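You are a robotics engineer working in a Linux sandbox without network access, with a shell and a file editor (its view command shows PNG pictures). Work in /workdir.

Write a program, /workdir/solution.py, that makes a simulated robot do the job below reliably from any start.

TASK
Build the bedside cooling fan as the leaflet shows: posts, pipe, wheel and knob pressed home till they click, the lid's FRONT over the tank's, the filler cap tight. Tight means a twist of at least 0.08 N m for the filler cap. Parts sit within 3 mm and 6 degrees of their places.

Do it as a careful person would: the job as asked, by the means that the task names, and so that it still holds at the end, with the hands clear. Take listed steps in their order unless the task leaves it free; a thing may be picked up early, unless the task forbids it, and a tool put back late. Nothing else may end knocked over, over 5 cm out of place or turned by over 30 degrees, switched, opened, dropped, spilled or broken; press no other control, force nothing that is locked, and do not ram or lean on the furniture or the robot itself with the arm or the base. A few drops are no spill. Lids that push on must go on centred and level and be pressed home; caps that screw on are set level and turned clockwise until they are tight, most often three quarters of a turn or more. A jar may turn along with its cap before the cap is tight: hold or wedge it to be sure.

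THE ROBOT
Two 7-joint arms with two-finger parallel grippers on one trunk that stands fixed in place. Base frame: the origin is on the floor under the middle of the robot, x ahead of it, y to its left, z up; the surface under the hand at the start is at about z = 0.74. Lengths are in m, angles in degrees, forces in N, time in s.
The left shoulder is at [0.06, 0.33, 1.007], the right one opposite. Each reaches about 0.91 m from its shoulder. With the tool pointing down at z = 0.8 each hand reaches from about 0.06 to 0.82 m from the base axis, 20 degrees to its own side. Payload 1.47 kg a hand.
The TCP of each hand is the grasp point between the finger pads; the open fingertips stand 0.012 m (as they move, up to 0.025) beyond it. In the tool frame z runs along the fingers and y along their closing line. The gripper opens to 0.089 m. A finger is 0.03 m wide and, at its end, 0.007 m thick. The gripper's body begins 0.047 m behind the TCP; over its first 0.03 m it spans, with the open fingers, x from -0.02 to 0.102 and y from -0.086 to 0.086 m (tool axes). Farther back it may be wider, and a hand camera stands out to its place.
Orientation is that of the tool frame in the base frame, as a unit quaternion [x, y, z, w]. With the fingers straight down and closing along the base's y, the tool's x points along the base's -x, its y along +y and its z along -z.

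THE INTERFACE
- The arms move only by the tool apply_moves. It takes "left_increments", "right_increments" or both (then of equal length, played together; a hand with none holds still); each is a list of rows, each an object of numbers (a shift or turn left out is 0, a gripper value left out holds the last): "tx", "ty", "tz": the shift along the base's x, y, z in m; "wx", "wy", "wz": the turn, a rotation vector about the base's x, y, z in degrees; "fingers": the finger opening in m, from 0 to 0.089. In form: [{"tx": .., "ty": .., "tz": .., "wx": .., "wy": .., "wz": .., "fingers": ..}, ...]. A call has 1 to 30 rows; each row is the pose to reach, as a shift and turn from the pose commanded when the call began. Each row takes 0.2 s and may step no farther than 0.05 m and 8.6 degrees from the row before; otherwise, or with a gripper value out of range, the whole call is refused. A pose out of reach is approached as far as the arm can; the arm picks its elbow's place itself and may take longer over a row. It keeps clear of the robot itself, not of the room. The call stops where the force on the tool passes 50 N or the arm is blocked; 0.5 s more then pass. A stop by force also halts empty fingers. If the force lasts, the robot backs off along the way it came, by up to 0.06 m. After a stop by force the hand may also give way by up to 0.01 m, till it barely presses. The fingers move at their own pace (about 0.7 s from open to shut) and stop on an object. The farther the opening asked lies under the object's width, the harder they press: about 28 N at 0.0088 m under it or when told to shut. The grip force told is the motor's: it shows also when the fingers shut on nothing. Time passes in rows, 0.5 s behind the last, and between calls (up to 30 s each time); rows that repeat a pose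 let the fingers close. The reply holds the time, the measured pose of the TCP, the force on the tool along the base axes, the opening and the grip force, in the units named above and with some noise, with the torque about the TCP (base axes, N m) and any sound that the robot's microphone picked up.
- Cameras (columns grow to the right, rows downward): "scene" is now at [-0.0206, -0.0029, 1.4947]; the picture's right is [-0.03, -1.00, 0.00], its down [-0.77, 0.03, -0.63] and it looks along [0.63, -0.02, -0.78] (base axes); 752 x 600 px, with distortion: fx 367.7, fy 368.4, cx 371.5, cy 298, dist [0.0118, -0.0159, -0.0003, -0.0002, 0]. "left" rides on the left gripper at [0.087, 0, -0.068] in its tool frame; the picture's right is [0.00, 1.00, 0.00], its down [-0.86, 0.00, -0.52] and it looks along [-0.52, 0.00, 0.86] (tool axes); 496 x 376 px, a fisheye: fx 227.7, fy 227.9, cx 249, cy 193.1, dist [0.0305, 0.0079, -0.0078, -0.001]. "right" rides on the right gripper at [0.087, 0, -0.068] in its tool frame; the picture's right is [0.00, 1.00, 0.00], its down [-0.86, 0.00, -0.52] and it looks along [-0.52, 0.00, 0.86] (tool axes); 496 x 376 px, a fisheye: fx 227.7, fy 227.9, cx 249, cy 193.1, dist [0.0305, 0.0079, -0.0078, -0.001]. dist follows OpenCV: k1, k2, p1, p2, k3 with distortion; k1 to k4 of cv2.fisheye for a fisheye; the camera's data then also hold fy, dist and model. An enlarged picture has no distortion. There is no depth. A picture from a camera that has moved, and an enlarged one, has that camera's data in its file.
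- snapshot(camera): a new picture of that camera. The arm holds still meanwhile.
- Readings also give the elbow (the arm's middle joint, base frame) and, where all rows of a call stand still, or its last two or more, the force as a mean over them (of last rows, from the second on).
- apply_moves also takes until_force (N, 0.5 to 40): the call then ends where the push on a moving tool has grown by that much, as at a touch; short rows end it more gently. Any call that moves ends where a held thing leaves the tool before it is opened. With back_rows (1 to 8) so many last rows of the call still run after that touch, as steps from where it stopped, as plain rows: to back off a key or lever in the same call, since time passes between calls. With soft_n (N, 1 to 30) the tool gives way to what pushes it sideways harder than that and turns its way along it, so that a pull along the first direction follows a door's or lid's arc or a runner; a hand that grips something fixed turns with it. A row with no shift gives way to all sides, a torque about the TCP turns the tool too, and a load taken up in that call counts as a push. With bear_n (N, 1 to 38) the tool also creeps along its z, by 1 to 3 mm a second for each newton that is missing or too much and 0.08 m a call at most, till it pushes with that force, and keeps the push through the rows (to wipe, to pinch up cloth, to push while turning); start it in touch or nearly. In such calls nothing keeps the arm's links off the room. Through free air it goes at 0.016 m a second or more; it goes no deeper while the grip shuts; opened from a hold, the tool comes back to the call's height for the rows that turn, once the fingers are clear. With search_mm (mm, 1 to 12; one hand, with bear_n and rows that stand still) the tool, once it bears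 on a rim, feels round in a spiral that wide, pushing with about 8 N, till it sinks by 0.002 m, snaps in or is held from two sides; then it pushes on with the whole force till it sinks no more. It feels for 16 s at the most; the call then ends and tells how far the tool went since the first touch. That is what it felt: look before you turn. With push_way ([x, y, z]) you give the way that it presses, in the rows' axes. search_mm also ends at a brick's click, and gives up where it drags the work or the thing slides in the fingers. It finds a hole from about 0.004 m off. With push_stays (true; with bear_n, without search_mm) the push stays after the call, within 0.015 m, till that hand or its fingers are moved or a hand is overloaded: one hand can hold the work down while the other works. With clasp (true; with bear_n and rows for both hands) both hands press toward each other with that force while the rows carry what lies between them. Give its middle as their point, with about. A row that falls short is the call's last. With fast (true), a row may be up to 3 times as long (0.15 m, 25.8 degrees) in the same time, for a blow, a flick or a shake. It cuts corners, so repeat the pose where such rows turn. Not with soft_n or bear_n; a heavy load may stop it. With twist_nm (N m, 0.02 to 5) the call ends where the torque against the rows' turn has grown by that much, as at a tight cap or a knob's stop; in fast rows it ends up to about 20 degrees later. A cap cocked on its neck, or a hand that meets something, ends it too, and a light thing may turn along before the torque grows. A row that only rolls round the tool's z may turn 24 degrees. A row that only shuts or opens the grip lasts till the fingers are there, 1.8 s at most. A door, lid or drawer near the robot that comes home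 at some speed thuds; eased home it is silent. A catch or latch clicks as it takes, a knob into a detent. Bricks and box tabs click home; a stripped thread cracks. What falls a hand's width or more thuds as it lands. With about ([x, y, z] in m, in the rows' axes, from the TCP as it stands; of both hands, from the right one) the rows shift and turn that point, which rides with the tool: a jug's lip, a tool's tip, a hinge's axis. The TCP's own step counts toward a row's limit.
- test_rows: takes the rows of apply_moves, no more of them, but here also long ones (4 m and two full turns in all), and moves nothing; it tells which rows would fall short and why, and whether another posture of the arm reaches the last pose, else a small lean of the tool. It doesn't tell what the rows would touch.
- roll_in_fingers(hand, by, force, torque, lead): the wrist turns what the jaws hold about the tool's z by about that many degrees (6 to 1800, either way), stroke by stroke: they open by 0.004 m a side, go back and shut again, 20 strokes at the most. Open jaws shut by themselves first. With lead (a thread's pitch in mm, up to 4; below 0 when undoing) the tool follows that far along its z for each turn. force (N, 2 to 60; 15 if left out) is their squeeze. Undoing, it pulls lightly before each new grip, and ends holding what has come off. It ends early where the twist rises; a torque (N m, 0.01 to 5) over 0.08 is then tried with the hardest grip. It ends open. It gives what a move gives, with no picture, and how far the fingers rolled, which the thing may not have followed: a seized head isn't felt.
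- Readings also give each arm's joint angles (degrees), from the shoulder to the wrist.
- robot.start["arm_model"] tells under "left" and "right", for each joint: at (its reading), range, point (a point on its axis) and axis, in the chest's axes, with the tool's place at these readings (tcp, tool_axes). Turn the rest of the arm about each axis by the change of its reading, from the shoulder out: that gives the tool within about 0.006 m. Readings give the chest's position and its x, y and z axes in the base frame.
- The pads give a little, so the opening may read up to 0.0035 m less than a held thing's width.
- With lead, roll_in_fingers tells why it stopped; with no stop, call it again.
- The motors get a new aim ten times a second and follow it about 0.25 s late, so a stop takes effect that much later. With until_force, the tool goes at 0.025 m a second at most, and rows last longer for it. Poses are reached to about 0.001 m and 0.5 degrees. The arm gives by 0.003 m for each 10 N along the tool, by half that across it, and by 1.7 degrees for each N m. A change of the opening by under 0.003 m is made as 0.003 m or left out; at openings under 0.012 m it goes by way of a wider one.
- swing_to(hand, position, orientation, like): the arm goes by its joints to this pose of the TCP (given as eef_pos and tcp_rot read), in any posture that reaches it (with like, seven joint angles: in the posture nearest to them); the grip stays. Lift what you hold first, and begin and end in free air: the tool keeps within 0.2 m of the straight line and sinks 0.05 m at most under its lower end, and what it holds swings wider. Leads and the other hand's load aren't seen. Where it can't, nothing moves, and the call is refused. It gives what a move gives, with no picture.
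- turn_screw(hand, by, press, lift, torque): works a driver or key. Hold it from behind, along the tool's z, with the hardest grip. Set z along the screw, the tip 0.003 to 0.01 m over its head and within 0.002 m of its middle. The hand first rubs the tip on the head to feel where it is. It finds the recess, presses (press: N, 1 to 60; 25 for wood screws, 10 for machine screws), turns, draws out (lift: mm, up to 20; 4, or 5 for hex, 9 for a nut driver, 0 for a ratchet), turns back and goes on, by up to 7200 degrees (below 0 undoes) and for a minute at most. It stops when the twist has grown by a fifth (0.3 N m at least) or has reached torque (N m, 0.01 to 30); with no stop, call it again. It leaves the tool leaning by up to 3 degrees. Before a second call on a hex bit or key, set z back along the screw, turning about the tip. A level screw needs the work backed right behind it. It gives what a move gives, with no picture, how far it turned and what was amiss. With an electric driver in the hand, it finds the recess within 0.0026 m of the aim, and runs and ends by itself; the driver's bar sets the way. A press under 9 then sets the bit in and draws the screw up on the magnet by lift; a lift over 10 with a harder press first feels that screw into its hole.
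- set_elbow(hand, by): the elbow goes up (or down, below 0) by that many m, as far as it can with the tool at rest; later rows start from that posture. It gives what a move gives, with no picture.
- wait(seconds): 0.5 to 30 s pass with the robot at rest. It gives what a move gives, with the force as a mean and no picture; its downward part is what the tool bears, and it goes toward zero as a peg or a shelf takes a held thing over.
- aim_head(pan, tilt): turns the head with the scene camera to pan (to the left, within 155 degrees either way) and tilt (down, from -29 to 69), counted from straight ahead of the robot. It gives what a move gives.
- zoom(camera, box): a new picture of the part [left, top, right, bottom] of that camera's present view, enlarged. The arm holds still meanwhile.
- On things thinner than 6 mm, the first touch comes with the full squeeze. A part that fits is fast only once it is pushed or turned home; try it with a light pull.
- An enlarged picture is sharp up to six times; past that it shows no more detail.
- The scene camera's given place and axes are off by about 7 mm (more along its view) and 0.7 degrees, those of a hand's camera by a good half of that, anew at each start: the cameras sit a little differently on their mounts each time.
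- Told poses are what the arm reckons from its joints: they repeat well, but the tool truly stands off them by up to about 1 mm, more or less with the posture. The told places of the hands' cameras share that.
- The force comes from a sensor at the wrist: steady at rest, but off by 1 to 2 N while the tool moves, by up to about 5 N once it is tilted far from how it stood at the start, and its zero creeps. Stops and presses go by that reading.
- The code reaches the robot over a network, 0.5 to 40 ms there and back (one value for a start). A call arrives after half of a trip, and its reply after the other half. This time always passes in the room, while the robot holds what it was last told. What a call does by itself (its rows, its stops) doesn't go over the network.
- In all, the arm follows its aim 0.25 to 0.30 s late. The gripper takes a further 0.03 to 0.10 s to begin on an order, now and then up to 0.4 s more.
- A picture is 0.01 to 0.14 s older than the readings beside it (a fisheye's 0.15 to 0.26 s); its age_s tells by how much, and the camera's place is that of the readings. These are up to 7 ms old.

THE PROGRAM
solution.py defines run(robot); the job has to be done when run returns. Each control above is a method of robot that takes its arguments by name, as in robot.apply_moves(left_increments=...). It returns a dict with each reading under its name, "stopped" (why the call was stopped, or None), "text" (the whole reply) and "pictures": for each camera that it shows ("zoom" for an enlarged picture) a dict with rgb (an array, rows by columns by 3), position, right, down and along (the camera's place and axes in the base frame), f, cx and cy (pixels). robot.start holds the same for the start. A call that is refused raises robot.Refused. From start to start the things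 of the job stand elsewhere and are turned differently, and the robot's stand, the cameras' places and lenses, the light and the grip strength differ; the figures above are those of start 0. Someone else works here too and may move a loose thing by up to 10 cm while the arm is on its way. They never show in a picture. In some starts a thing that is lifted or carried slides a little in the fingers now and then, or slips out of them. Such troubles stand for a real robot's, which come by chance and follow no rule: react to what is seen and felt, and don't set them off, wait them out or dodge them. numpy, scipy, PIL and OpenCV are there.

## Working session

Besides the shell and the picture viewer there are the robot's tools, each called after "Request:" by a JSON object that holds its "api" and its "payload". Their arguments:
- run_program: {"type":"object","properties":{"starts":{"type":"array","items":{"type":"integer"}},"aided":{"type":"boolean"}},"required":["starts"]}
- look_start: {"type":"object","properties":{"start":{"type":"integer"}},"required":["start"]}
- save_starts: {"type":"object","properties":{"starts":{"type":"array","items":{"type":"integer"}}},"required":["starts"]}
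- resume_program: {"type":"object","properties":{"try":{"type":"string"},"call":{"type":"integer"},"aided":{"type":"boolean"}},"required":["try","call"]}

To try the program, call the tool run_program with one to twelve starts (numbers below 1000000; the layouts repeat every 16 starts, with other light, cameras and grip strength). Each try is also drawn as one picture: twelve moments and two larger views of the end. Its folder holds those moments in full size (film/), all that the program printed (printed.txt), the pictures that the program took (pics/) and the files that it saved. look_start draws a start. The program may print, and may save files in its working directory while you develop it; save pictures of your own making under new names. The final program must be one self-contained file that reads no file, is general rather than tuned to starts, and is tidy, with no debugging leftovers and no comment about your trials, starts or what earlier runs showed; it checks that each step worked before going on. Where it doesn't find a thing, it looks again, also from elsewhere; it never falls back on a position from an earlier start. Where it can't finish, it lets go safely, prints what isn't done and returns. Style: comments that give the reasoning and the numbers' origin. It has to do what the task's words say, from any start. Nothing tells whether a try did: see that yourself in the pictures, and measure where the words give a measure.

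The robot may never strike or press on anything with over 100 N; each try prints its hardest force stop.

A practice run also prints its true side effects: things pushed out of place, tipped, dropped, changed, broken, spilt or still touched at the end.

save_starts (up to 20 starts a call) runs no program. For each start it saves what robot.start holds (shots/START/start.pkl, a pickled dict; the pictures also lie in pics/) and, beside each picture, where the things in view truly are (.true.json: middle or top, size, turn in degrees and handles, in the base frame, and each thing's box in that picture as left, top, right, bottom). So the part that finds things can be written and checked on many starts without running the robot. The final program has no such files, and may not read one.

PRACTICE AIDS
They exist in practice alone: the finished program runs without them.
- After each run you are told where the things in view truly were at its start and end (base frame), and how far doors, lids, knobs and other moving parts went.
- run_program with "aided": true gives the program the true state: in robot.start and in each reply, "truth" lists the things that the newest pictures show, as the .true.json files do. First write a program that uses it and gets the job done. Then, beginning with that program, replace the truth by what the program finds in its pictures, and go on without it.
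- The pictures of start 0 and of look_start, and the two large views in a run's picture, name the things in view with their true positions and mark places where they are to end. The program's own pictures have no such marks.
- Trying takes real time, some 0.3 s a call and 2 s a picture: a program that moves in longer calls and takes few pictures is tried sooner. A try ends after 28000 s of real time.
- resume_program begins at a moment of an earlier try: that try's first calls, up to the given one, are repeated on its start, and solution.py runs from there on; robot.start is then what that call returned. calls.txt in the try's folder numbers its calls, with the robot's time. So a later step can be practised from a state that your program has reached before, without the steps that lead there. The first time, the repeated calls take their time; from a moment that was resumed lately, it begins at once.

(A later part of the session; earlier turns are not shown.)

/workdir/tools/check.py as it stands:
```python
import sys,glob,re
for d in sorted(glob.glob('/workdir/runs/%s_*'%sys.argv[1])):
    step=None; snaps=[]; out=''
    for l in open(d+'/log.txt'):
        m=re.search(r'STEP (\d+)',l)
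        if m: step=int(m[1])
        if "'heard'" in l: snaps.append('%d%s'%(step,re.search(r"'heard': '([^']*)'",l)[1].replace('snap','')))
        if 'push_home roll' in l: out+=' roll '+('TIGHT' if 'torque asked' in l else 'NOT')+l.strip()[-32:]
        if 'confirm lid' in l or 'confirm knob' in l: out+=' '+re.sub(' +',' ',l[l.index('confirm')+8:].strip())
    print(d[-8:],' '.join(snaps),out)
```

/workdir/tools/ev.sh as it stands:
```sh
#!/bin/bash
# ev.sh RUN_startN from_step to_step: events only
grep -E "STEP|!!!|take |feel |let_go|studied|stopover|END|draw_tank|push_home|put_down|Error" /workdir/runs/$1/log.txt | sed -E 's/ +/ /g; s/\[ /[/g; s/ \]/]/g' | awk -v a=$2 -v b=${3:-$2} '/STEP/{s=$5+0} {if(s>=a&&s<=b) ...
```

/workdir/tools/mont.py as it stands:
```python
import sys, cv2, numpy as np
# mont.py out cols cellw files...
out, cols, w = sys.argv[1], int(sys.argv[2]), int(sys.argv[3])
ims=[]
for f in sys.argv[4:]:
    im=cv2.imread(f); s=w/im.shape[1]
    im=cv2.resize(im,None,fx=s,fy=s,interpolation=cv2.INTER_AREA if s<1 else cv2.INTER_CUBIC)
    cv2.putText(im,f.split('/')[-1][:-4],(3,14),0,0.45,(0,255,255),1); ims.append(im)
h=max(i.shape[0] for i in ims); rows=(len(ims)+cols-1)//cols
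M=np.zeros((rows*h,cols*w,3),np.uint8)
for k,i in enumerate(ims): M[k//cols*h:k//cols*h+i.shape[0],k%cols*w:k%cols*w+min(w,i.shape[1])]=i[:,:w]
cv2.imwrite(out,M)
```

```bash
cd /workdir; python3 tools/check.py 022; grep -n "draw_tank_near" runs/022_start103/log.txt | head -3; awk '/draw_tank_near/{c++} c==1' runs/022_start103/log.txt | grep -v "locate#.*(12, 12, 0)" | head -32 | cut -c1-230
```

```text
start101 4 5 9 10 11 12 18  lid [-0.2 0.19 0.48] [ 0.63 0.63 -0.21] roll TIGHTd for 723.00 [ 2.81  0.82 -4.02]
start102 4 5 9 10 11 12 18  lid [-0.44 -0.07 0.47] [0.3 0.59 0. ] roll TIGHTd for 710.00 [ 1.9   0.48 -5.07]
start103 4 5 9 10 11 12 18  lid [0.3 0.81 0.5 ] [ 0.53 0.39 -0.06] knob [ -2.61 -231.49 -166.73] [-0. 0.01 6.35]
start104 4 5 9 10 11 12 18  lid [-0.45 0.66 0.63] [ 0.2 0.73 -0. ] roll TIGHTd for 710.00 [ 1.39 -1.4  -3.42]
start105 4 5 9 10 11 12 18  lid [-0.33 0.12 0.88] [ 0.5 0.44 -0.04] roll TIGHTd for 710.00 [ 0.94  0.26 -4.64]
start108 4 5 9 10 11 12 18  lid [-0.46 0.31 0.61] [0.4 0.48 0.1 ] roll TIGHTd for 684.00 [ 1.71 -0.25 -4.68]
start110 4 5 9 10 11 12 
start115 4 5 9 10 11 12 18  lid [-0.38 -0.15 0.54] [ 0.53 -0.05 -0.18] roll TIGHTd for 739.00 [-0.77 -1.14 -3.5 ]
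start119 4 5 9 10 11 12 18  lid [ 453.89 200.29 -152.01] [ 1. -0.72 -12.37] lid [ 0.42 -0.3 0.74] [ 0.6 0.21 -0.12] roll TIGHTd for 716.00 [-0.1  -1.3  -5.72]
_start99 4 5 9 10 11 12 18  lid [-0.03 -0.04 0.82] [ 0.35 -0.05 -0.15] roll TIGHTd for 733.00 [-1.35 -1.33 -4.02]
330: 545.5 c290 draw_tank_near
961:1447.2 c855 draw_tank_near
973:1447.2 c861 draw_tank_near
 545.5 c290 draw_tank_near
 545.5 c290 survey
 549.5 c291     . apply r 17  [ 579.  -314.2 1100.5] F [0.3, 0.2, 0.1] T [-0.02, 0.06, -0.01] w 62.40 J [-13   6  16  89  -2  82   4]  
 553.3 c292     . apply r 16  [ 331.4 -559.4 1099.9] F [0.0, -0.1, -0.1] T [0.01, -0.01, -0.01] w 62.40 J [-37 -24  -3 118  -1  85   1]  
 554.1 c293     . swing r 0  [ 331.4 -558.4 1099.9] F [0.0, 0.1, -0.1] T [-0.01, -0.01, -0.01] w 62.40 J [-40 -24   0 118   0  86   0]  
 554.1 c296   find panel rack 60 0.66 [673.07 224.8  740.38]
 572.6 c297     . apply r 16  [ 562.2 -286.2 1100.3] F [-0.1, 0.0, -0.4] T [0.0, -0.01, 0.0] w 57.20 J [-16   6  23  88  -2  86  11]  
 576.5 c298     . apply r 16  [673.2 -86.3 860.1] F [0.2, 0.0, 0.1] T [-0.01, 0.02, -0.02] w 57.20 J [  5  46  26  71 -20  67  22]  
 577.6 c300   locate#74 tank (25, 25, 0) L 0.78 [0.71 0.85] d [-0.64 -0.21 -0.02] [ 0.19 -0.18  0.22] at [640.37 -14.61 739.93] 0.6s
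 577.6 c300   locate#75 tank (4, 4, 0) L 0.78 [0.71 0.85] d [ 0.03  0.   -0.05] [ 0.03 -0.02 -0.02] at [640.42 -14.58 739.93] 0.2s
 577.6 c300 take tank right merit 0.43 lean 0.00 [75.5 20.  51.1] 
 579.8 c301     . apply r 3  [672.8 -86.8 861.8] F [0.4, -0.4, 0.0] T [0.03, 0.05, -0.03] w 31.20 J [  5  46  26  72 -20  66  22]  
 580.8 c302     . apply r 2  [672.4 -85.1 835.3] F [0.3, -0.3, 0.2] T [0.05, 0.03, -0.02] w 31.20 J [  5  48  25  73 -20  64  22]  
 583.7 c303     . apply r 12 u [672.6 -86.6 790.4] F [0.1, -0.1, 0.2] T [0.01, 0.0, -0.01] w 31.20 J [  6  51  24  74 -21  58  23]  
 584.5 c304     . apply r 1  [672.5 -85.7 791.6] F [0.0, -0.3, 0.1] T [0.06, -0.02, -0.01] w 31.20 J [  6  51  24  74 -21  58  23]  
 585.4 c305     . apply r 1  [672.8 -85.4 792.1] F [-0.7, -0.6, 2.2] T [-0.01, 0.12, -0.07] w 18.00 J [  6  51  24  74 -21  59  23]  
 587.4 c306     . apply r 16 u [651.9 -75.6 792. ] F [-8.9, 0.6, 4.1] T [0.16, -0.1, -0.02] w 18.00 J [  5  48  25  80 -23  56  27] in row 7 (right hand): TOUCH 
 587.4 c306 let_go tank foot in seat  
 588.8 c307     . apply r 1  [651.8 -75.6 791.9] F [0.1, -0.1, 0.3] T [0.03, 0.01, -0.01] w 23.60 J [  5  48  25  80 -23  56  27]  
 590.5 c308     . apply r 5  [656.8 -79.  838.2] F [0.0, -0.1, 0.2] T [0.02, -0.01, -0.01] w 23.60 J [  5  45  26  78 -21  62  26]  
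 590.5 c308 survey
 594.4 c309     . apply r 17  [ 578.9 -320.8 1099.2] F [0.0, -0.4, 0.0] T [0.05, 0.0, 0.0] w 23.60 J [-16   9  19  85  -3  86  12]  
 598.2 c310     . apply r 16  [ 332.6 -558.7 1099.7] F [0.1, -0.3, 0.3] T [0.04, 0.01, -0.01] w 23.60 J [-40 -23   0 118   0  85   0]  
 598.9 c311     . swing r 0  [ 332.  -558.3 1099.6] F [0.0, -0.2, 0.1] T [0.04, 0.0, -0.01] w 23.60 J [-40 -23   0 118   0  86   0]  
 598.9 c314   find panel rack 60 0.66 [666.69 225.11 740.72]
 612.8 c315     . apply l 18  [566.  402.9 979.9] F [0.1, -0.3, -0.3] T [0.04, 0.02, -0.02] w 54.80 J [-19  -4   8 125  15  42 -37]  
 615.7 c318     . apply l 6  [588.3 475.8 950.2] F [0.4, -0.5, 0.0] T [0.08, 0.07, -0.02] w 54.80 J [-22   6   4 119  17  40 -47]  
 616.8 c320   locate#84 pad rack (28, 28, 0) L 0.82 [0.74 0.91] d [-15.75  -0.57  -0.8 ] [-0.15 -0.03  2.23] at [587.09 422.16 739.2 ] 1.1s
 616.8 c320   locate#85 pad (14, 14, 0) L 0.85 [0.8  0.94] d [-0.11  0.02 -0.33] [-0.11 -0.01  0.15] at [598.55 466.56 745.67] 0.2s
 616.8 c320   locate#86 pad (4, 5, 0) L 0.84 [0.81 0.92] d [ 0.    0.2  -0.16] [ 0.42  0.01 -0.18] at [598.38 465.87 745.84] 0.2s
 616.8 c320 take pad left merit 1.13 lean 20.00 [ -5.19   0.   138.27] 
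 619.0 c321     . apply l 3  [570.5 475.  950. ] F [0.2, -0.3, -0.5] T [0.04, 0.02, -0.02] w 28.80 J [-23   2   3 123  18  40 -46]  
```

```bash
cd /workdir && tools/ev.sh 022_start110 14 | cut -c1-200 | head -70
```

```text
c596 === STEP 14 panel real 1428|c602 take panel left merit 1.62 lean 15.00 [-5.12 0. 124.1] |c622 feel 0 [0. 0. 0.] high 120.29|c630 feel 1 [1.2 -0. 0.] high 120.52|c639 feel 2 [2.41 0.61 0.] high 12
```

```bash
cd /workdir && awk '/=== STEP 13/{c=1} c==1' runs/022_start110/log.txt | grep -v "locate#.*(12, 12, 0)" | sed -e 's/ J \[[^]]*\]//' -e 's/  */ /g' | grep -v " apply l 1 " | cut -c1-175 | head -110
```

```text
 982.5 c557 === STEP 13 panel real 1372
 985.5 c558 . apply l 10 [661.2 176.8 963.4] F [-0.4, -0.3, 0.4] T [0.03, -0.04, 0.03] w 44.00 
 988.1 c561 . apply l 5 [651.9 251. 933.9] F [-0.7, -0.5, 0.3] T [0.05, -0.07, 0.04] w 44.00 
 989.3 c563 locate#138 panel rack (28, 28, 0) L 0.47 [0.49 0.39] d [ 2.34 -1.64 -0.32] [-0.06 -0.01 -0.2 ] at [701.33 197.59 739.68] 0.6s
 989.3 c563 locate#139 panel (14, 14, 0) L 0.71 [0.71 0.73] d [-0.38 4.27 -0.33] [ 0. 0.01 -0.47] at [694.39 258.49 745.67] 0.2s
 989.3 c563 locate#140 panel (4, 5, 0) L 0.73 [0.73 0.79] d [ 0. -2.33 -0.16] [-2.21 0. -0.01] at [694.88 253.88 745.89] 0.2s
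 989.3 c563 take panel left merit 1.39 lean 20.00 [ -7.11 0. 124.52] 
 991.8 c564 . apply l 4 [663.5 258.2 936.1] F [-0.4, -0.3, 0.4] T [0.02, -0.05, 0.02] w 17.90 
 992.7 c565 . apply l 2 [672. 257.6 912. ] F [-0.4, -0.2, 0.4] T [0.01, -0.06, 0.02] w 17.90 
 995.7 c566 . apply l 12 u [686.9 258.1 870.6] F [-0.2, 0.1, 0.3] T [-0.04, -0.03, 0.01] w 17.90 
1001.6 c572 . apply l 5 [687.5 257.8 910.8] F [-0.5, -0.3, 0.0] T [0.02, -0.06, 0.03] w 4.50 
1001.6 c572 deliver
1006.4 c573 . apply l 21 [ 643.3 20.1 1046.7] F [-0.6, -0.4, -0.4] T [0.03, -0.09, 0.03] w 4.50 
1008.7 c577 locate#141 panel (0, 0, 12) L 0.81 [0.85 0.95] d [0.33 0.1 0.34] [-0.01 -0.01 -0.1 ] at [643.67 14.5 922.43] 0.2s
1008.7 c577 locate#142 panel (6, 0, 12) L 0.81 [0.85 0.95] d [0.34 0.12 0.35] [-0.01 0. -0.11] at [643.65 14.5 922.43] 0.3s
1010.3 c579 locate#143 tank (10, 10, 0) L 0.82 [0.78 0.85] d [-0.02 0.2 0.12] [ 0.02 0.01 -0.07] at [570.49 14.52 740.12] 0.3s
1012.5 c581 . apply l 3 u [ 642.9 21. 1034.4] F [-0.4, -0.1, -0.4] T [-0.02, -0.06, 0.03] w 4.50 
1013.7 c583 locate#144 tank (3, 3, 0) L 0.83 [0.77 0.9 ] d [-0.03 0.12 0.25] [ 0.04 -0. 0. ] at [570.46 14.69 740.25] 0.2s
1021.2 c586 . apply l 25 u [643.6 20.7 991.2] F [-0.3, -0.3, -0.5] T [0.02, -0.04, 0.02] w 4.50 
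1026.8 c587 . apply l 25 u [642.7 20.1 954.3] F [-0.4, 0.0, -0.1] T [0.0, -0.08, 0.03] w 4.50 
1032.3 c588 . apply l 25 u [643.1 20.5 916.1] F [-0.2, -0.2, -0.3] T [0.02, -0.04, 0.02] w 4.50 
1032.3 c588 feel 0 [ 0. -0. 0.] high 11.51
1032.3 c588 let_go panel foot in seat [-0.69 -0.09 11.48] 
1034.9 c590 . apply l 5 [643.3 35.4 959.1] F [-0.3, 0.0, 0.2] T [-0.02, -0.05, 0.02] w 10.90 
1034.9 c590 confirm
1036.7 c591 . apply l 6 [ 568.4 44.7 1012.3] F [-0.5, -0.3, 0.0] T [0.02, -0.08, 0.03] w 44.00 
1039.4 c594 . apply l 5 [643.2 43.6 982. ] F [-0.6, -0.3, 0.0] T [0.01, -0.08, 0.03] w 44.00 
1040.5 c596 locate#145 panel (0, 5, 12) L 0.84 [0.88 1. ] d [-0. 0.12 0.22] [0.03 0. 0.02] at [642.61 14.02 780.48] 0.2s
1040.5 c596 confirm panel [-0. 0.12 0.22] [0.03 0. 0.02]
1040.5 c596 === STEP 14 panel real 1428
1045.1 c597 . apply l 17 [684.7 139.9 967.6] F [-0.6, -0.2, 0.3] T [0.01, -0.09, 0.02] w 44.00 
1047.8 c600 . apply l 5 [675.9 213.1 937.9] F [-0.1, 0.0, 0.3] T [-0.02, -0.02, 0.0] w 44.00 
1048.9 c602 locate#146 panel rack (28, 28, 0) L 0.50 [0.52 0.6 ] d [-0.76 -0.28 -0.03] [ 0. -0.02 2.53] at [699.96 197.23 739.97] 0.5s
1048.9 c602 locate#147 panel (14, 14, 0) L 0.54 [0.65 0.46] d [ 2.29 -3.94 0.01] [ 0. 0.03 -2.8 ] at [699.21 212.05 746.01] 0.1s
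1048.9 c602 locate#148 panel (4, 5, 0) L 0.59 [0.7 0.55] d [0.05 2.1 0.04] [ 2.1 -0. -0.32] at [698.8 216.32 746.08] 0.2s
1048.9 c602 take panel left merit 1.62 lean 15.00 [ -5.12 0. 124.1 ] 
1051.2 c603 . apply l 3 [676.4 207.2 937.2] F [-0.6, -0.1, 0.4] T [0.0, -0.08, 0.01] w 17.90 
1052.2 c604 . apply l 2 [683.5 208.1 913.9] F [-0.3, -0.1, 0.4] T [-0.01, -0.03, 0.01] w 17.90 
1055.2 c605 . apply l 12 u [694. 211.3 869.8] F [-0.5, 0.0, 0.2] T [-0.02, -0.07, 0.01] w 17.90 
1058.7 c608 . apply l 5 [694. 211.2 910.3] F [-0.9, 0.1, -0.4] T [-0.02, -0.12, -0.01] w 4.50 
1058.7 c608 deliver
1062.7 c609 . apply l 16 [ 564.3 -57.5 1046.3] F [-0.5, -0.3, -0.5] T [0.02, -0.07, 0.02] w 4.50 
1064.9 c613 locate#149 panel (0, 0, 12) L 0.70 [0.63 0.97] d [ 0.33 0.07 -7.27] [-0. 0.14 -0.08] at [569.33 -58.2 915.23] 0.2s
1064.9 c613 locate#150 panel (6, 0, 12) L 0.75 [0.81 0.83] d [-4.34 -0.18 5.52] [ 0.03 4.95 -0.01] at [578.99 -58.08 928.23] 0.2s
1066.5 c615 locate#151 tank (10, 10, 0) L 0.70 [0.75 0.66] d [ 0.13 -0.52 0.02] [-0.01 0. 0.02] at [570.59 14.16 740.02] 0.3s
1068.9 c617 . apply l 3 u [ 565.3 -57.7 1028.4] F [-0.3, 0.2, -0.4] T [-0.05, -0.05, 0.01] w 4.50 
1070.1 c619 locate#152 tank (3, 3, 0) L 0.73 [0.74 0.73] d [-0.12 0.01 0.01] [-0. -0. -0.02] at [570.48 14.16 740.01] 0.2s
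1072.7 c621 . apply l 25 u [ 565.3 -57.7 1018.9] F [-0.5, -0.4, 0.5] T [0.02, -0.1, 0.02] w 4.50 in row 5 (left hand): TOUCH 
1073.9 c622 . apply l 25 u [ 565.3 -57.7 1018.9] F [-0.2, -0.3, 0.7] T [0.01, -0.06, 0.02] w 4.50 in row 3 (left hand): TOUCH 
1073.9 c622 feel 0 [0. 0. 0.] high 120.29
1077.4 c627 locate#153 panel (0, 0, 12) L 0.72 [0.83 0.62] d [-0. -0.01 -0.07] [0. 0. 0.] at [570.93 -57.74 904.87] 0.1s
1079.8 c629 . apply l 25 u [ 566.7 -57.4 1018.9] F [-0.2, -0.4, 0.6] T [0.02, -0.05, 0.03] w 4.50 in row 5 (left hand): TOUCH 
1081.0 c630 . apply l 25 u [ 566.7 -57.3 1018.9] F [-0.5, -0.2, 0.6] T [-0.02, -0.08, 0.02] w 4.50 in row 3 (left hand): TOUCH 
1081.0 c630 feel 1 [ 1.2 -0. 0. ] high 120.52
1088.2 c638 . apply l 25 u [ 568. -57.4 1018.5] F [-0.3, -0.2, 0.6] T [0.0, -0.05, 0.02] w 4.50 in row 6 (left hand): TOUCH 
1089.3 c639 . apply l 25 u [ 568. -57.4 1018.5] F [-0.2, -0.3, 0.7] T [0.01, -0.03, 0.02] w 4.50 in row 3 (left hand): TOUCH 
1089.3 c639 feel 2 [2.41 0.61 0. ] high 120.12
1096.3 c647 . apply l 25 u [ 570. -57.4 1018.4] F [-0.1, -0.3, 0.4] T [0.01, -0.04, 0.02] w 4.50 in row 5 (left hand): TOUCH 
1097.4 c648 . apply l 25 u [ 569.1 -57.4 1018.7] F [-0.4, -0.2, 0.7] T [0.0, -0.01, 0.02] w 4.50 in row 3 (left hand): TOUCH 
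1097.4 c648 feel 3 [3.6 0.35 0. ] high 120.32
1100.7 c652 . apply l 2 [ 569.1 -57. 1039.9] F [-0.3, 0.0, -0.5] T [-0.02, -0.05, 0.01] w 4.50 
1100.7 c652 put_down
1104.5 c653 . apply l 16 [694.8 211.5 904.6] F [-0.6, 0.1, -0.4] T [-0.04, -0.11, 0.01] w 4.50 
1107.4 c655 . apply l 11 u [695.1 210.7 875.4] F [-0.3, -0.2, 0.0] T [0.03, -0.14, 0.01] w 4.50 in row 8 (left hand): TOUCH 
1108.5 c656 . apply l 6 u [694.4 211.2 875.4] F [-0.6, -0.1, 1.3] T [0.04, -0.13, 0.03] w 4.50 in row 3 (left hand): TOUCH 
1108.5 c656 let_go panel foot in seat [126.92 275.63 -22.84] 
1111.1 c658 . apply l 5 [686.9 208.5 919.7] F [-0.6, -0.2, 0.1] T [0.0, -0.1, 0.01] w 10.90 
1111.1 c658 !!! TROUBLE it does not find its way in
1111.1 c658 back_off
1112.7 c659 . apply l 5 [677.6 205.5 969. ] F [-0.7, 0.0, 0.0] T [-0.02, -0.11, 0.0] w 10.90 
1112.7 c659 survey
1118.5 c660 . apply l 26 [ 332.3 558.3 1099.4] F [-0.3, 0.1, -0.1] T [-0.03, -0.05, 0.01] w 10.90 
1119.3 c661 . swing l 0 [ 331.6 558.4 1099.3] F [-0.5, 0.1, 0.1] T [-0.03, -0.09, 0.02] w 10.90 
1119.3 c664 find panel rack 60 0.54 [853.5 633.73 739.07]
1130.9 c665 . apply l 30 [699.5 213.7 985.7] F [-0.6, 0.1, 0.0] T [-0.03, -0.1, 0.01] w 88.50 
1135.8 c668 . apply l 16 [699.2 214.2 985.7] F [-0.3, -0.2, -0.1] T [0.01, -0.04, 0.02] w 88.50 
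1140.8 c671 . apply l 16 [699.3 213.9 985.6] F [-0.6, 0.1, 0.0] T [-0.03, -0.09, 0.01] w 88.80 
1141.9 c673 #160 studied panel 0.76 0.69 [691.25 211.2 805.95] 4.54
1141.9 c673 confirm panel [119. 270.12 -33.56] [4.54 0.22 6.61]
1174.1 c674 . apply l 15 [661. 273. 972.5] F [-0.7, 0.1, 0.2] T [-0.04, -0.11, 0.0] w 44.00 
1177.0 c677 . apply l 6 [668.6 198.2 938. ] F [-0.7, 0.1, 0.3] T [-0.05, -0.1, 0.0] w 44.00 
1178.1 c679 locate#162 panel (4, 5, 0) L 0.76 [0.82 0.77] d [ 0.07 -0.97 -0.13] [-0.94 -0.02 0.03] at [691.13 214.11 746.36] 0.2s
1178.1 c679 take panel left merit 1.61 lean 15.00 [ -5.12 0. 124.1 ] 
1180.1 c680 . apply l 3 [669.6 200. 937.4] F [-0.6, 0.0, 0.0] T [-0.02, -0.1, 0.01] w 17.90 
1181.1 c681 . apply l 2 [675.4 201.6 913.6] F [-0.3, 0.0, 0.3] T [-0.02, -0.04, 0.02] w 17.90 
1183.9 c682 . apply l 12 u [684. 203.8 883.7] F [-0.5, 0.1, 1.6] T [-0.06, -0.09, 0.01] w 17.90 in row 11 (left hand): TOUCH 
1185.0 c683 . apply l 4 u [684. 203.8 883.8] F [-0.2, 0.3, 0.9] T [-0.06, -0.12, 0.01] w 17.90 in row 3 (left hand): TOUCH 
1185.0 c683 !!! TROUBLE the fingers met something on their way
1185.0 c683 back_off
1186.7 c684 . apply l 6 [670. 200. 931.8] F [-0.6, 0.1, 0.2] T [-0.04, -0.08, 0.0] w 17.90 
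1186.7 c684 survey
1192.7 c685 . apply l 27 [ 332.9 558.6 1100.1] F [-0.7, 0.2, 0.1] T [-0.05, -0.11, 0.02] w 17.90 
1194.0 c686 . swing l 0 [ 332.2 557.7 1099.4] F [-0.8, 0.2, 0.1] T [-0.04, -0.14, 0.02] w 17.90 
1194.0 c689 find panel rack 60 0.55 [853.23 633.64 739.03]
1205.7 c690 . apply l 30 [691.7 210.6 975. ] F [-0.5, 0.3, 0.2] T [-0.07, -0.08, 0.01] w 88.80 
1210.7 c693 . apply l 16 [691. 210.3 974.2] F [-0.5, 0.2, -0.1] T [-0.05, -0.1, 0.01] w 88.80 
1215.6 c696 . apply l 16 [691. 210.7 974.6] F [-0.6, -0.1, 0.1] T [-0.01, -0.1, 0.02] w 88.80 
1216.7 c698 #169 studied panel 0.73 0.71 [691.17 211.5 805.61] 4.67
1216.7 c698 confirm panel [118.91 270.41 -33.89] [4.67 0.21 6.52]
1247.1 c699 . apply l 15 [661.5 272.5 973.4] F [-0.2, -0.1, 0.1] T [0.0, -0.03, 0.01] w 44.00 
1250.0 c702 . apply l 6 [669.2 198.6 937.3] F [-0.5, 0.2, -0.1] T [-0.04, -0.08, -0.01] w 44.00 
1251.2 c704 locate#171 panel (4, 5, 0) L 0.74 [0.81 0.73] d [ 0.06 0.55 -0.05] [0.44 0. 0.06] at [690.78 217.22 746.35] 0.2s
1251.2 c704 take panel left merit 1.61 lean 15.00 [ -5.12 0. 124.1 ] 
1253.1 c705 . apply l 3 [669.2 197.6 937.6] F [-0.5, 0.0, 0.2] T [-0.03, -0.08, 0.01] w 17.90 
1254.1 c706 . apply l 2 [676.1 200.3 913.2] F [-0.4, -0.3, 0.0] T [0.03, -0.07, 0.01] w 17.90 
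1256.7 c707 . apply l 12 u [683.4 204.4 884.6] F [0.0, 0.2, 0.6] T [-0.04, -0.04, 0.01] w 17.90 in row 11 (left hand): TOUCH 
1257.9 c708 . apply l 4 u [683.8 203.1 884.5] F [-0.5, 0.0, 1.2] T [-0.04, -0.11, 0.0] w 17.90 in row 3 (left hand): TOUCH 
1259.0 c709 . apply l 4 u [683.5 203.6 884.5] F [-0.6, 0.2, 1.4] T [-0.07, -0.08, 0.01] w 17.90 in row 3 (left hand): TOUCH 
1259.0 c709 !!! TROUBLE the fingers met something on their way
1259.0 c709 back_off
```

```bash
cd /workdir && for d in runs/02[012]_start*; do echo -n "${d##*_start}: "; grep -B1 "let_go tank" $d/log.txt | grep apply | sed -e 's/ J \[[^]]*\]//' -e 's/  */ /g' | cut -c1-140 | tr '\n' '|'; echo; done
```

```text
80: 1032.1 c448 . apply r 24 u [553.5 -36.4 790.6] F [5.8, -1.8, -0.5] T [-0.16, -0.46, -0.57] w 18.10 |
81:  533.5 c223 . apply l 18 u [631.7 230.8 790.3] F [0.4, -6.5, -0.1] T [-0.15, -0.25, -0.07] w 18.00 | 677.3 c261 . apply l 7 u [603.8 242.4 790.9] F [3.6, -5.3, 0.1] T [0.17, -0.29, -0.21] w 18.00 |1001.1 c346 . apply l 4 u [602.4 258.8 790.1] F [1.1, -9.4, -0.3] T [0.22, -0.07, -0.14] w 18.00 |
82:  572.6 c202 . apply l 6 u [704.3 19.5 794. ] F [-2.6, 4.1, 1.7] T [-0.02, -0.09, -0.81] w 19.70 in row 5 (left hand): TOUCH | 712.5 c239 . apply l 8 u [667.2 23. 794.1] F [4.6, 5.7, 1.8] T [-0.01, -0.28, -0.56] w 18.00 |
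83:  955.0 c418 . apply l 7 u [534.2 61.6 793. ] F [4.7, -3.3, 0.7] T [0.14, -0.11, -0.58] w 17.90 |
84:  752.4 c358 . apply r 29 u [539.9 12.3 791.8] F [8.3, -0.5, -0.1] T [0.11, -0.12, -0.71] w 18.00 |
85:  495.2 c220 . apply r 21 u [ 479.5 -163.1 791.9] F [6.9, 1.2, 0.0] T [0.0, -0.08, -0.64] w 17.90 | 930.9 c409 . apply r 17 u [558.4 -82.4 792.4] F [2.3, 5.1, -0.5] T [-0.13, 0.12, 0.19] w 17.90 in row 5 (right hand): TOUCH |
86:  827.1 c360 . apply r 16 u [606.1 -70.3 790.4] F [-8.2, 0.8, 2.2] T [-0.1, -0.11, -0.16] w 17.90 in row 11 (right hand): TOUCH |
87:  398.2 c143 . apply r 14 u [587.5 -94.5 791. ] F [7.6, 0.6, -0.2] T [0.1, 0.15, -0.49] w 17.90 |
88: 1768.7 c555 . apply r 17 u [521.3 -43.6 792.6] F [6.4, -1.9, -0.1] T [0.12, 0.06, -0.55] w 17.80 |
89:  344.3 c108 . apply r 18 u [576.6 -69. 790.1] F [4.9, -1.0, 0.0] T [0.04, -0.07, -0.44] w 18.10 | 497.5 c145 . apply l 5 u [597.4 93.7 792. ] F [3.0, -7.2, 0.0] T [0.03, 0.13, 0.33] w 18.10 |
100:  489.5 c260 . apply r 29 u [541.6 20.4 791.2] F [7.4, -1.0, -0.4] T [0.02, -0.26, -0.75] w 18.10 |
90:  524.5 c290 . apply r 20 u [533.1 -18. 790.3] F [7.5, -3.8, 0.4] T [0.05, 0.2, -0.32] w 18.00 |
91:  526.5 c281 . apply l 19 u [554.3 53.7 791.8] F [6.5, 0.2, 0.1] T [0.14, 0.03, -0.73] w 18.00 |
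92:  524.5 c276 . apply l 15 u [600.8 83.2 793.5] F [9.3, -0.7, -0.4] T [0.14, -0.21, -0.14] w 17.90 |
93:  500.3 c273 . apply r 16 u [ 520.3 -110.2 792.1] F [7.9, -1.0, -0.5] T [0.19, 0.28, -0.45] w 18.00 |
94:  671.6 c336 . apply l 28 u [491.6 27.4 793.5] F [6.6, -0.4, 0.6] T [-0.31, -0.28, 0.28] w 17.80 |
95:  580.4 c302 . apply l 21 u [539.2 43.5 791. ] F [5.8, 1.3, 0.4] T [-0.3, -0.44, -0.6] w 18.00 |
96:  589.4 c302 . apply r 26 u [556. -40.9 792.1] F [-10.1, 1.3, 4.0] T [0.04, -0.09, 0.03] w 18.00 in row 25 (right hand): TOUCH |
97:  476.8 c263 . apply l 26 u [535.3 42.8 792.7] F [6.8, -2.3, 0.5] T [-0.04, -0.04, -0.61] w 18.00 |
98:  495.3 c271 . apply r 18 u [450.3 56.2 795.4] F [7.6, 0.9, -0.2] T [0.12, -0.08, -0.51] w 18.00 |
101:  515.1 c279 . apply r 24 u [554.3 -10.4 793.3] F [5.7, -2.9, 0.1] T [0.04, -0.04, 0.32] w 17.90 |
102:  516.8 c282 . apply r 15 u [505.3 -19.7 791.7] F [6.7, -3.6, 1.2] T [-0.21, -0.06, -0.43] w 17.90 |
103:  587.4 c306 . apply r 16 u [651.9 -75.6 792. ] F [-8.9, 0.6, 4.1] T [0.16, -0.1, -0.02] w 18.00 in row 7 (right hand): TOUCH |
104:  598.1 c290 . apply r 17 u [550.4 -22.1 792.6] F [4.9, -0.6, 0.2] T [0.06, -0.35, -0.61] w 18.10 |
105:  534.9 c285 . apply r 17 u [513.9 -41.5 792.3] F [9.3, -0.8, 0.1] T [-0.03, -0.16, -0.71] w 18.00 |
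108:  500.7 c263 . apply l 15 u [599.1 84.5 793. ] F [7.8, -1.4, 0.0] T [0.24, -0.2, -0.07] w 18.10 |
110:  583.3 c305 . apply r 29 u [494.9 -16.3 794.5] F [6.2, -1.8, 0.4] T [0.32, -0.26, -0.29] w 17.90 |
115:  642.8 c312 . apply l 7 u [535.5 59.2 792.4] F [5.9, -3.6, 0.3] T [0.11, -0.01, -0.7] w 18.00 |
119:  649.6 c359 . apply r 15 u [532.1 -24.6 790.9] F [5.2, -2.4, 0.4] T [-0.06, -0.32, -0.41] w 18.00 |
99:  517.2 c284 . apply l 8 u [533. 60.3 793.1] F [6.3, -4.2, 0.2] T [0.12, 0.07, -0.69] w 18.10 |
```

```bash
cd /workdir/runs/022_start110 && ls v14[6-9]* v150* v16[0-2]* && python3 ../../tools/mont.py /workdir/tmp/m.jpg 2 990 v146* v148* v149* v150* v162* v161*
```

```text
v146_panelrack.jpg
v147_panel.jpg
v148_panel.jpg
v149_panel.jpg
v150_panel.jpg
v160_panel_study.jpg
v161_panel.jpg
v162_panel.jpg
```

View /workdir/tmp/m.jpg

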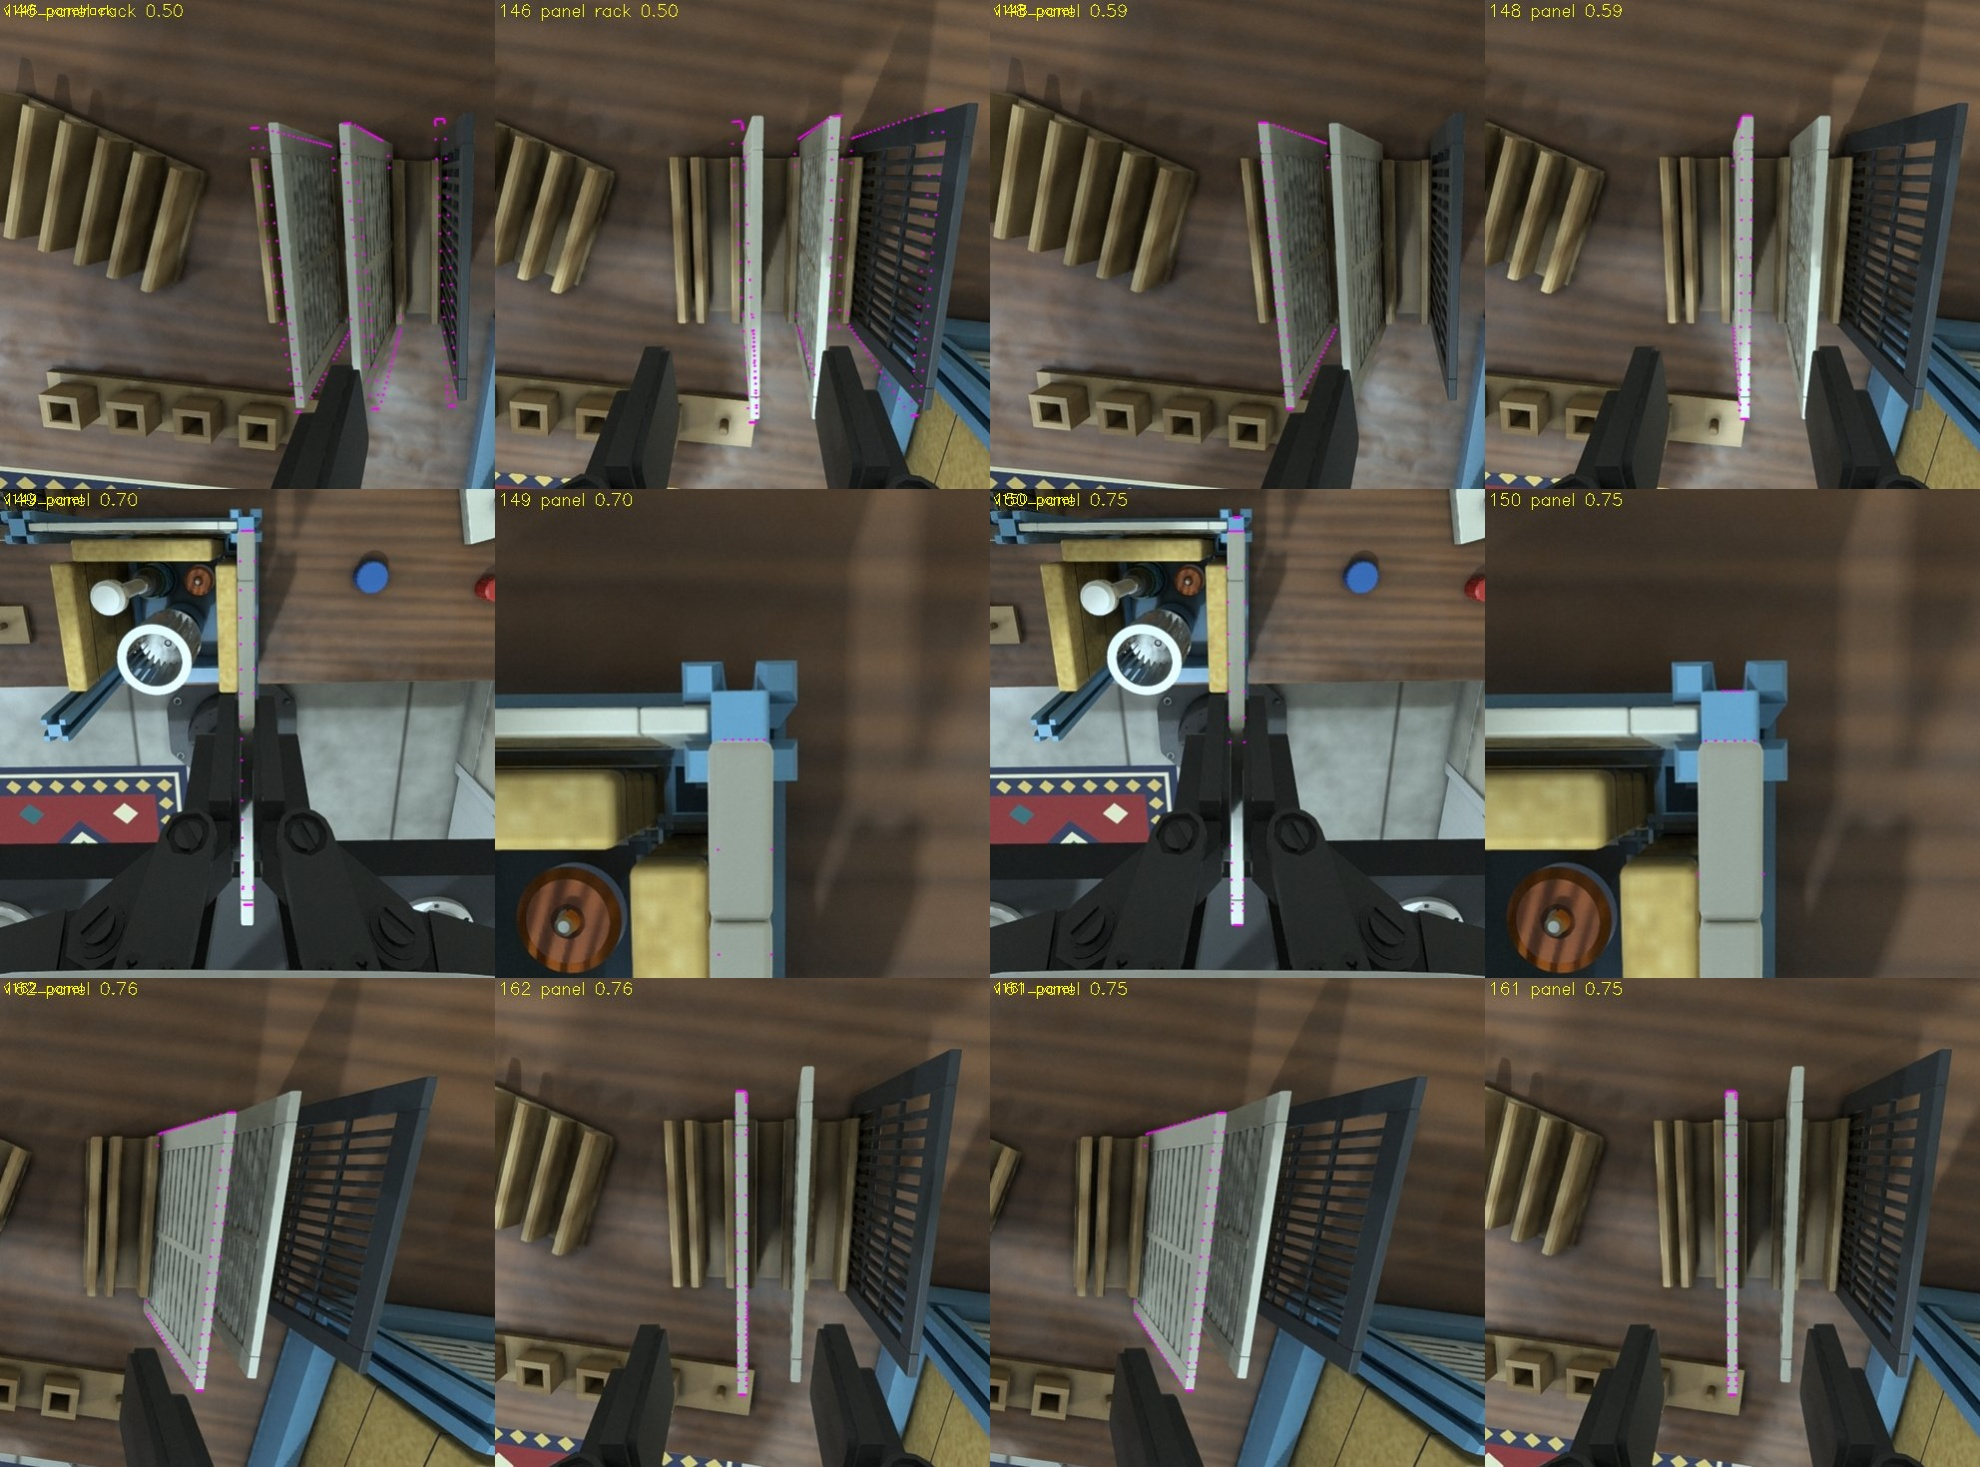

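```bash
cd /workdir && for d in runs/02[12]_start*; do echo -n "${d##*_start}: close "; grep "panel rack (28" $d/log.txt | sed -e 's/.* L \([0-9.]*\) .*/\1/' | tr '\n' ' '; echo -n " scene "; grep "panel rack (12" $d/log.txt | sed -e 's/.* L \([0-9.]*\) .*/\1/' | head -8| tr '\n' ' '; echo -n " find "; grep "find panel rack" $d/log.txt | awk '{print $7}' | head -6 | tr '\n' ' '; echo; done; grep "panel rack" runs/022_start110/log.txt | sed -e 's/  */ /g' | cut -c1-170 | head -12
```

```text
100: close 0.59 0.58 0.66 0.66  scene 0.69 0.69  find 0.67 
90: close 0.63 0.60 0.69 0.62  scene 0.66 0.66  find 0.63 0.67 0.67 
91: close 0.60 0.58 0.62 0.55  scene 0.70 0.70  find 0.69 
92: close 0.58 0.61 0.65 0.64  scene 0.67 0.67  find 0.68 0.67 0.66 
93: close 0.55 0.58 0.64 0.60  scene 0.69 0.69  find 0.69 
94: close 0.60 0.56 0.62 0.61  scene 0.69 0.69 0.68  find 0.69 
95: close 0.60 0.59 0.68 0.67  scene 0.70 0.70 0.69  find 0.69 
96: close 0.57 0.57 0.60 0.58  scene 0.69 0.69 0.68  find 0.69 
97: close 0.55 0.56 0.61 0.69  scene 0.65 0.65  find 0.66 0.64 0.63 
98: close 0.60 0.60 0.65 0.67  scene 0.68 0.68  find 0.68 0.66 
101: close 0.60 0.61 0.61 0.63  scene 0.70 0.70  find 0.69 
102: close 0.56 0.57 0.63 0.65  scene 0.71 0.71  find 0.69 
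103: close 0.61 0.55 0.65 0.55  scene 0.67 0.66  find 0.66 0.66 0.66 
104: close 0.58 0.60 0.65 0.60  scene 0.66 0.65 0.61  find 0.67 0.65 0.66 0.62 
105: close 0.56 0.57 0.57 0.65  scene 0.66 0.67  find 0.66 0.63 0.63 
108: close 0.56 0.58 0.59 0.61  scene 0.66 0.66  find 0.69 0.67 0.67 
110: close 0.47 0.50  scene 0.61 0.60 0.59 0.57 0.53 0.50 0.52 0.55  find 0.64 0.61 0.62 0.54 0.55 0.56 
115: close 0.55 0.56 0.56 0.66  scene 0.69 0.69 0.68 0.68  find 0.68 
119: close 0.55 0.54 0.61 0.57  scene 0.64 0.63  find 0.65 0.65 0.65 
99: close 0.58 0.59 0.64 0.69  scene 0.72 0.71  find 0.72 
 7.1 c5 find panel rack 60 0.64 [719. 190.82 740.3 ]
 546.3 c295 locate#73 panel rack (12, 12, 0) L 0.61 [0.65 0.58] d [-9.34 -5.1 -0.18] [-0.02 -0.02 0.61] at [698.98 199.29 739.82] 0.0s
 546.3 c295 find panel rack 60 0.61 [697.88 198.84 740.74]
 596.2 c313 locate#83 panel rack (12, 12, 0) L 0.60 [0.65 0.55] d [-0.73 0.11 0.08] [ 0.01 -0.01 -0.24] at [698.26 199.42 740.08] 0.0s
 596.2 c313 find panel rack 60 0.62 [697.82 198.86 740.81]
 989.3 c563 locate#138 panel rack (28, 28, 0) L 0.47 [0.49 0.39] d [ 2.34 -1.64 -0.32] [-0.06 -0.01 -0.2 ] at [701.33 197.59 739.68] 0.6s
1048.9 c602 locate#146 panel rack (28, 28, 0) L 0.50 [0.52 0.6 ] d [-0.76 -0.28 -0.03] [ 0. -0.02 2.53] at [699.96 197.23 739.97] 0.5s
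1119.3 c664 locate#157 panel rack (12, 12, 0) L 0.59 [0.62 0.56] d [-2.16 4.01 0.02] [-0.01 -0.01 -0.03] at [697.82 201.23 740.01] 0.0s
1119.3 c664 find panel rack 60 0.54 [853.5 633.73 739.07]
1194.0 c689 locate#166 panel rack (12, 12, 0) L 0.57 [0.6 0.54] d [-1.55 4.72 0.04] [-0.03 -0.01 0.41] at [698.23 201.9 740.03] 0.0s
1194.0 c689 find panel rack 60 0.55 [853.23 633.64 739.03]
1268.1 c715 locate#175 panel rack (12, 12, 0) L 0.53 [0.54 0.52] d [-4.27 2.75 -0.1 ] [ 0.01 -0.01 -0.02] at [695.7 199.99 739.9 ] 0.0s
```

```bash
cd /workdir && cat tools/env.py | cut -c1-220; grep -h "locate.*\(panel\|grille\|pad\) (0, 0, 12)" runs/02[012]_start*/log.txt | sed -e 's/[][]/ /g' -e 's/  */ /g' | awk '{printf "%s L%s dz%s\n",$4,$9,$15}' | awk '{split($3,a,"z"); if (a[2]>1.5||a[2]<-1.5) print}' | tr '\n' ';'
```

```text
"""exec the src files for offline work"""
import glob, pickle, time, sys
for _f in sorted(glob.glob('/workdir/src/[a-y]_*.py')): exec(compile(open(_f).read(),_f,'exec'))
np.set_printoptions(precision=2, suppress=True, linewidth=200)
def draw(view,things,others=(),k=1,crop=None,size=None,text=''):
    im=np.ascontiguousarray(view.rgb[...,::-1]); lo=np.zeros(2)
    if crop is not None:
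        p=view.project(np.vstack([t.corners for t in things])); c=(p.min(0)+p.max(0))/2; h=(p.max(0)-p.min(0)).max()/2*crop
        k=size/(2*h); lo=c-h; im=cv2.warpAffine(im,np.array([[k,0,-lo[0]*k],[0,k,-lo[1]*k]]),(size,size),flags=cv2.INTER_CUBIC)
    elif k!=1: im=cv2.warpAffine(im,np.array([[k,0,0.],[0,k,0]]),tuple((view.size*k).astype(int)),flags=cv2.INTER_CUBIC)
    for t in things:
        pts,_=view.visible_edges(t,[o for o in list(things)+list(others) if o is not t])
        for u in (view.project(pts)-lo)*k: cv2.circle(im,tuple(np.rint(u*16).astype(int)),12,(255,0,255),-1,cv2.LINE_AA,4)
    cv2.putText(im,text,(3,13),0,0.42,(0,255,255),1)
    return im
def sheet(ims,cols,name='tmp/a.png'):
    h=max(i.shape[0] for i in ims); w=max(i.shape[1] for i in ims); M=np.zeros((-(-len(ims)//cols)*h,cols*w,3),np.uint8)
    for k,i in enumerate(ims): M[k//cols*h:k//cols*h+i.shape[0],k%cols*w:k%cols*w+i.shape[1]]=i
    cv2.imwrite('/workdir/'+name,M)
def from_truth(t):
    n=t['name'].split()[-1]; s=SHAPES[n]; P=upright(*t['centre'],t['yaw'])
    return Thing(n,s,P@shift(z=-s.height/2))
import json
def dec(e): return Thing(e[0],SHAPES[e[0]],np.array(e[1]),tuple(map(dec,e[2])))
def load_view(run,e):
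    f=sorted(glob.glob(f'/workdir/runs/{run}/pics/*_zoom.png'),key=lambda s:int(s.split('/')[-1].split('_')[0]))[e['k']]
    p=json.load(open(f[:-3]+'json')); p['rgb']=cv2.imread(f)[...,::-1].copy()
    v=View(p,e['pose'],e['white'],[Thing('fingers',finger_shape(e['opening']),e['tool'])] if e['tool'] is not None else ()); v.truth=e['truth']; v.tool=e['tool']; v.side=e['side']; v.opening=e['opening']; return v
def load_fits(run):
    f=open(f'/workdir/runs/{run}/fits.pkl','rb'); out=[]
    while True:
        try: out.append(pickle.load(f))
        except EOFError: return out
def DEV(*a,**k): print('   DEV',*['%.2f'%v if isinstance(v,float) else v for v in a])
def load_job(run,k):
    class R: start={}
    S=eval(open(f'/workdir/runs/{run}/state{k:02d}.txt').read()); s=Job(R)
    s.things={e[0]:dec(e) for e in S['things']}; s.missing={}
    s.table=Table.__new__(Table); s.table.sides=np.array(S['table']); return s
def load_pic(f):
    p=json.load(open(f[:-3]+'json')); p['rgb']=cv2.imread(f)[...,::-1].copy(); return p
def first_scene(run):
    fs=sorted(glob.glob(f'/workdir/runs/{run}/pics/*_zoom.png'),key=lambda s:int(s.split('/')[-1].split('_')[0]))[:3]
    p=stitch([load_pic(f) for f in fs]); v=View(p,camera_pose(p),1)
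    v.white=v.median(lattice(0.65 + spread(0.2, 0.02), spread(0.5, 0.02), [TABLE])) / WOOD; return v
def job_at(run,k,call):
    J=load_job(run,k)
    for e in load_fits(run):
        if e['call']>call: break
        if e['thing'][0] in J.things:
            if e['call']>call-15:
                for o in e['others']:
                    if o[0] in J.things and len(o[2])==len(J.things[o[0]].load): J.note(dec(o))
                J.note(J.things[e['thing'][0]].at(e['result']))
    return J
def load_drops(pattern='019_*'):
    out=[]
    for d in sorted(glob.glob('/workdir/runs/'+pattern)):
        f=open(d+'/drops.pkl','rb')
        while True:
            try: r=pickle.load(f)
            except EOFError: break
            r['run']=d.split('/')[-1]; r['tag']=r['run'][-2:]+r['name']; out.append(r)
    return out
def drop_scene(r):
    fs=sorted(glob.glob(f'/workdir/runs/{r["run"]}/pics/*_zoom.png'),key=lambda s:int(s.split('/')[-1].split('_')[0]))[r['k0']:r['k0']+3]
    p=stitch([load_pic(f) for f in fs]); v=View(p,r['sc']@camera_pose(p),1)
    v.white=v.median(lattice(0.65 + spread(0.2, 0.02), spread(0.5, 0.02), [TABLE])) / WOOD; return v
panel L0.76 dz-6.97;pad L0.83 dz-10.88;panel L0.82 dz1.57;pad L0.80 dz-4.55;pad L0.81 dz-6.38;panel L0.69 dz-8.19;grille L0.71 dz3.41;panel L0.66 dz1.61;grille L0.71 dz1.58;pad L0.81 dz-6.53;grille L0.73 dz2.65;pad L0.83 dz-1.51;panel L0.70 dz2.11;pad L0.80 dz1.65;pad L0.68 dz-5.42;panel L0.78 dz7.32;panel L0.69 dz-7.33;grille L0.63 dz-7.51;pad L0.83 dz-2.89;grille L0.69 dz-6.16;pad L0.83 dz-5.04;panel L0.79 dz-1.93;panel L0.78 dz-1.74;pad L0.78 dz-10.28;panel L0.77 dz-2.33;panel L0.82 dz2.02;grille L0.57 dz-4.62;panel L0.70 dz-7.27;panel L0.62 dz-7.54;grille L0.72 dz5.49;panel L0.72 dz-5.52;grille L0.69 dz-5.91;pad L0.80 dz2.21;
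```

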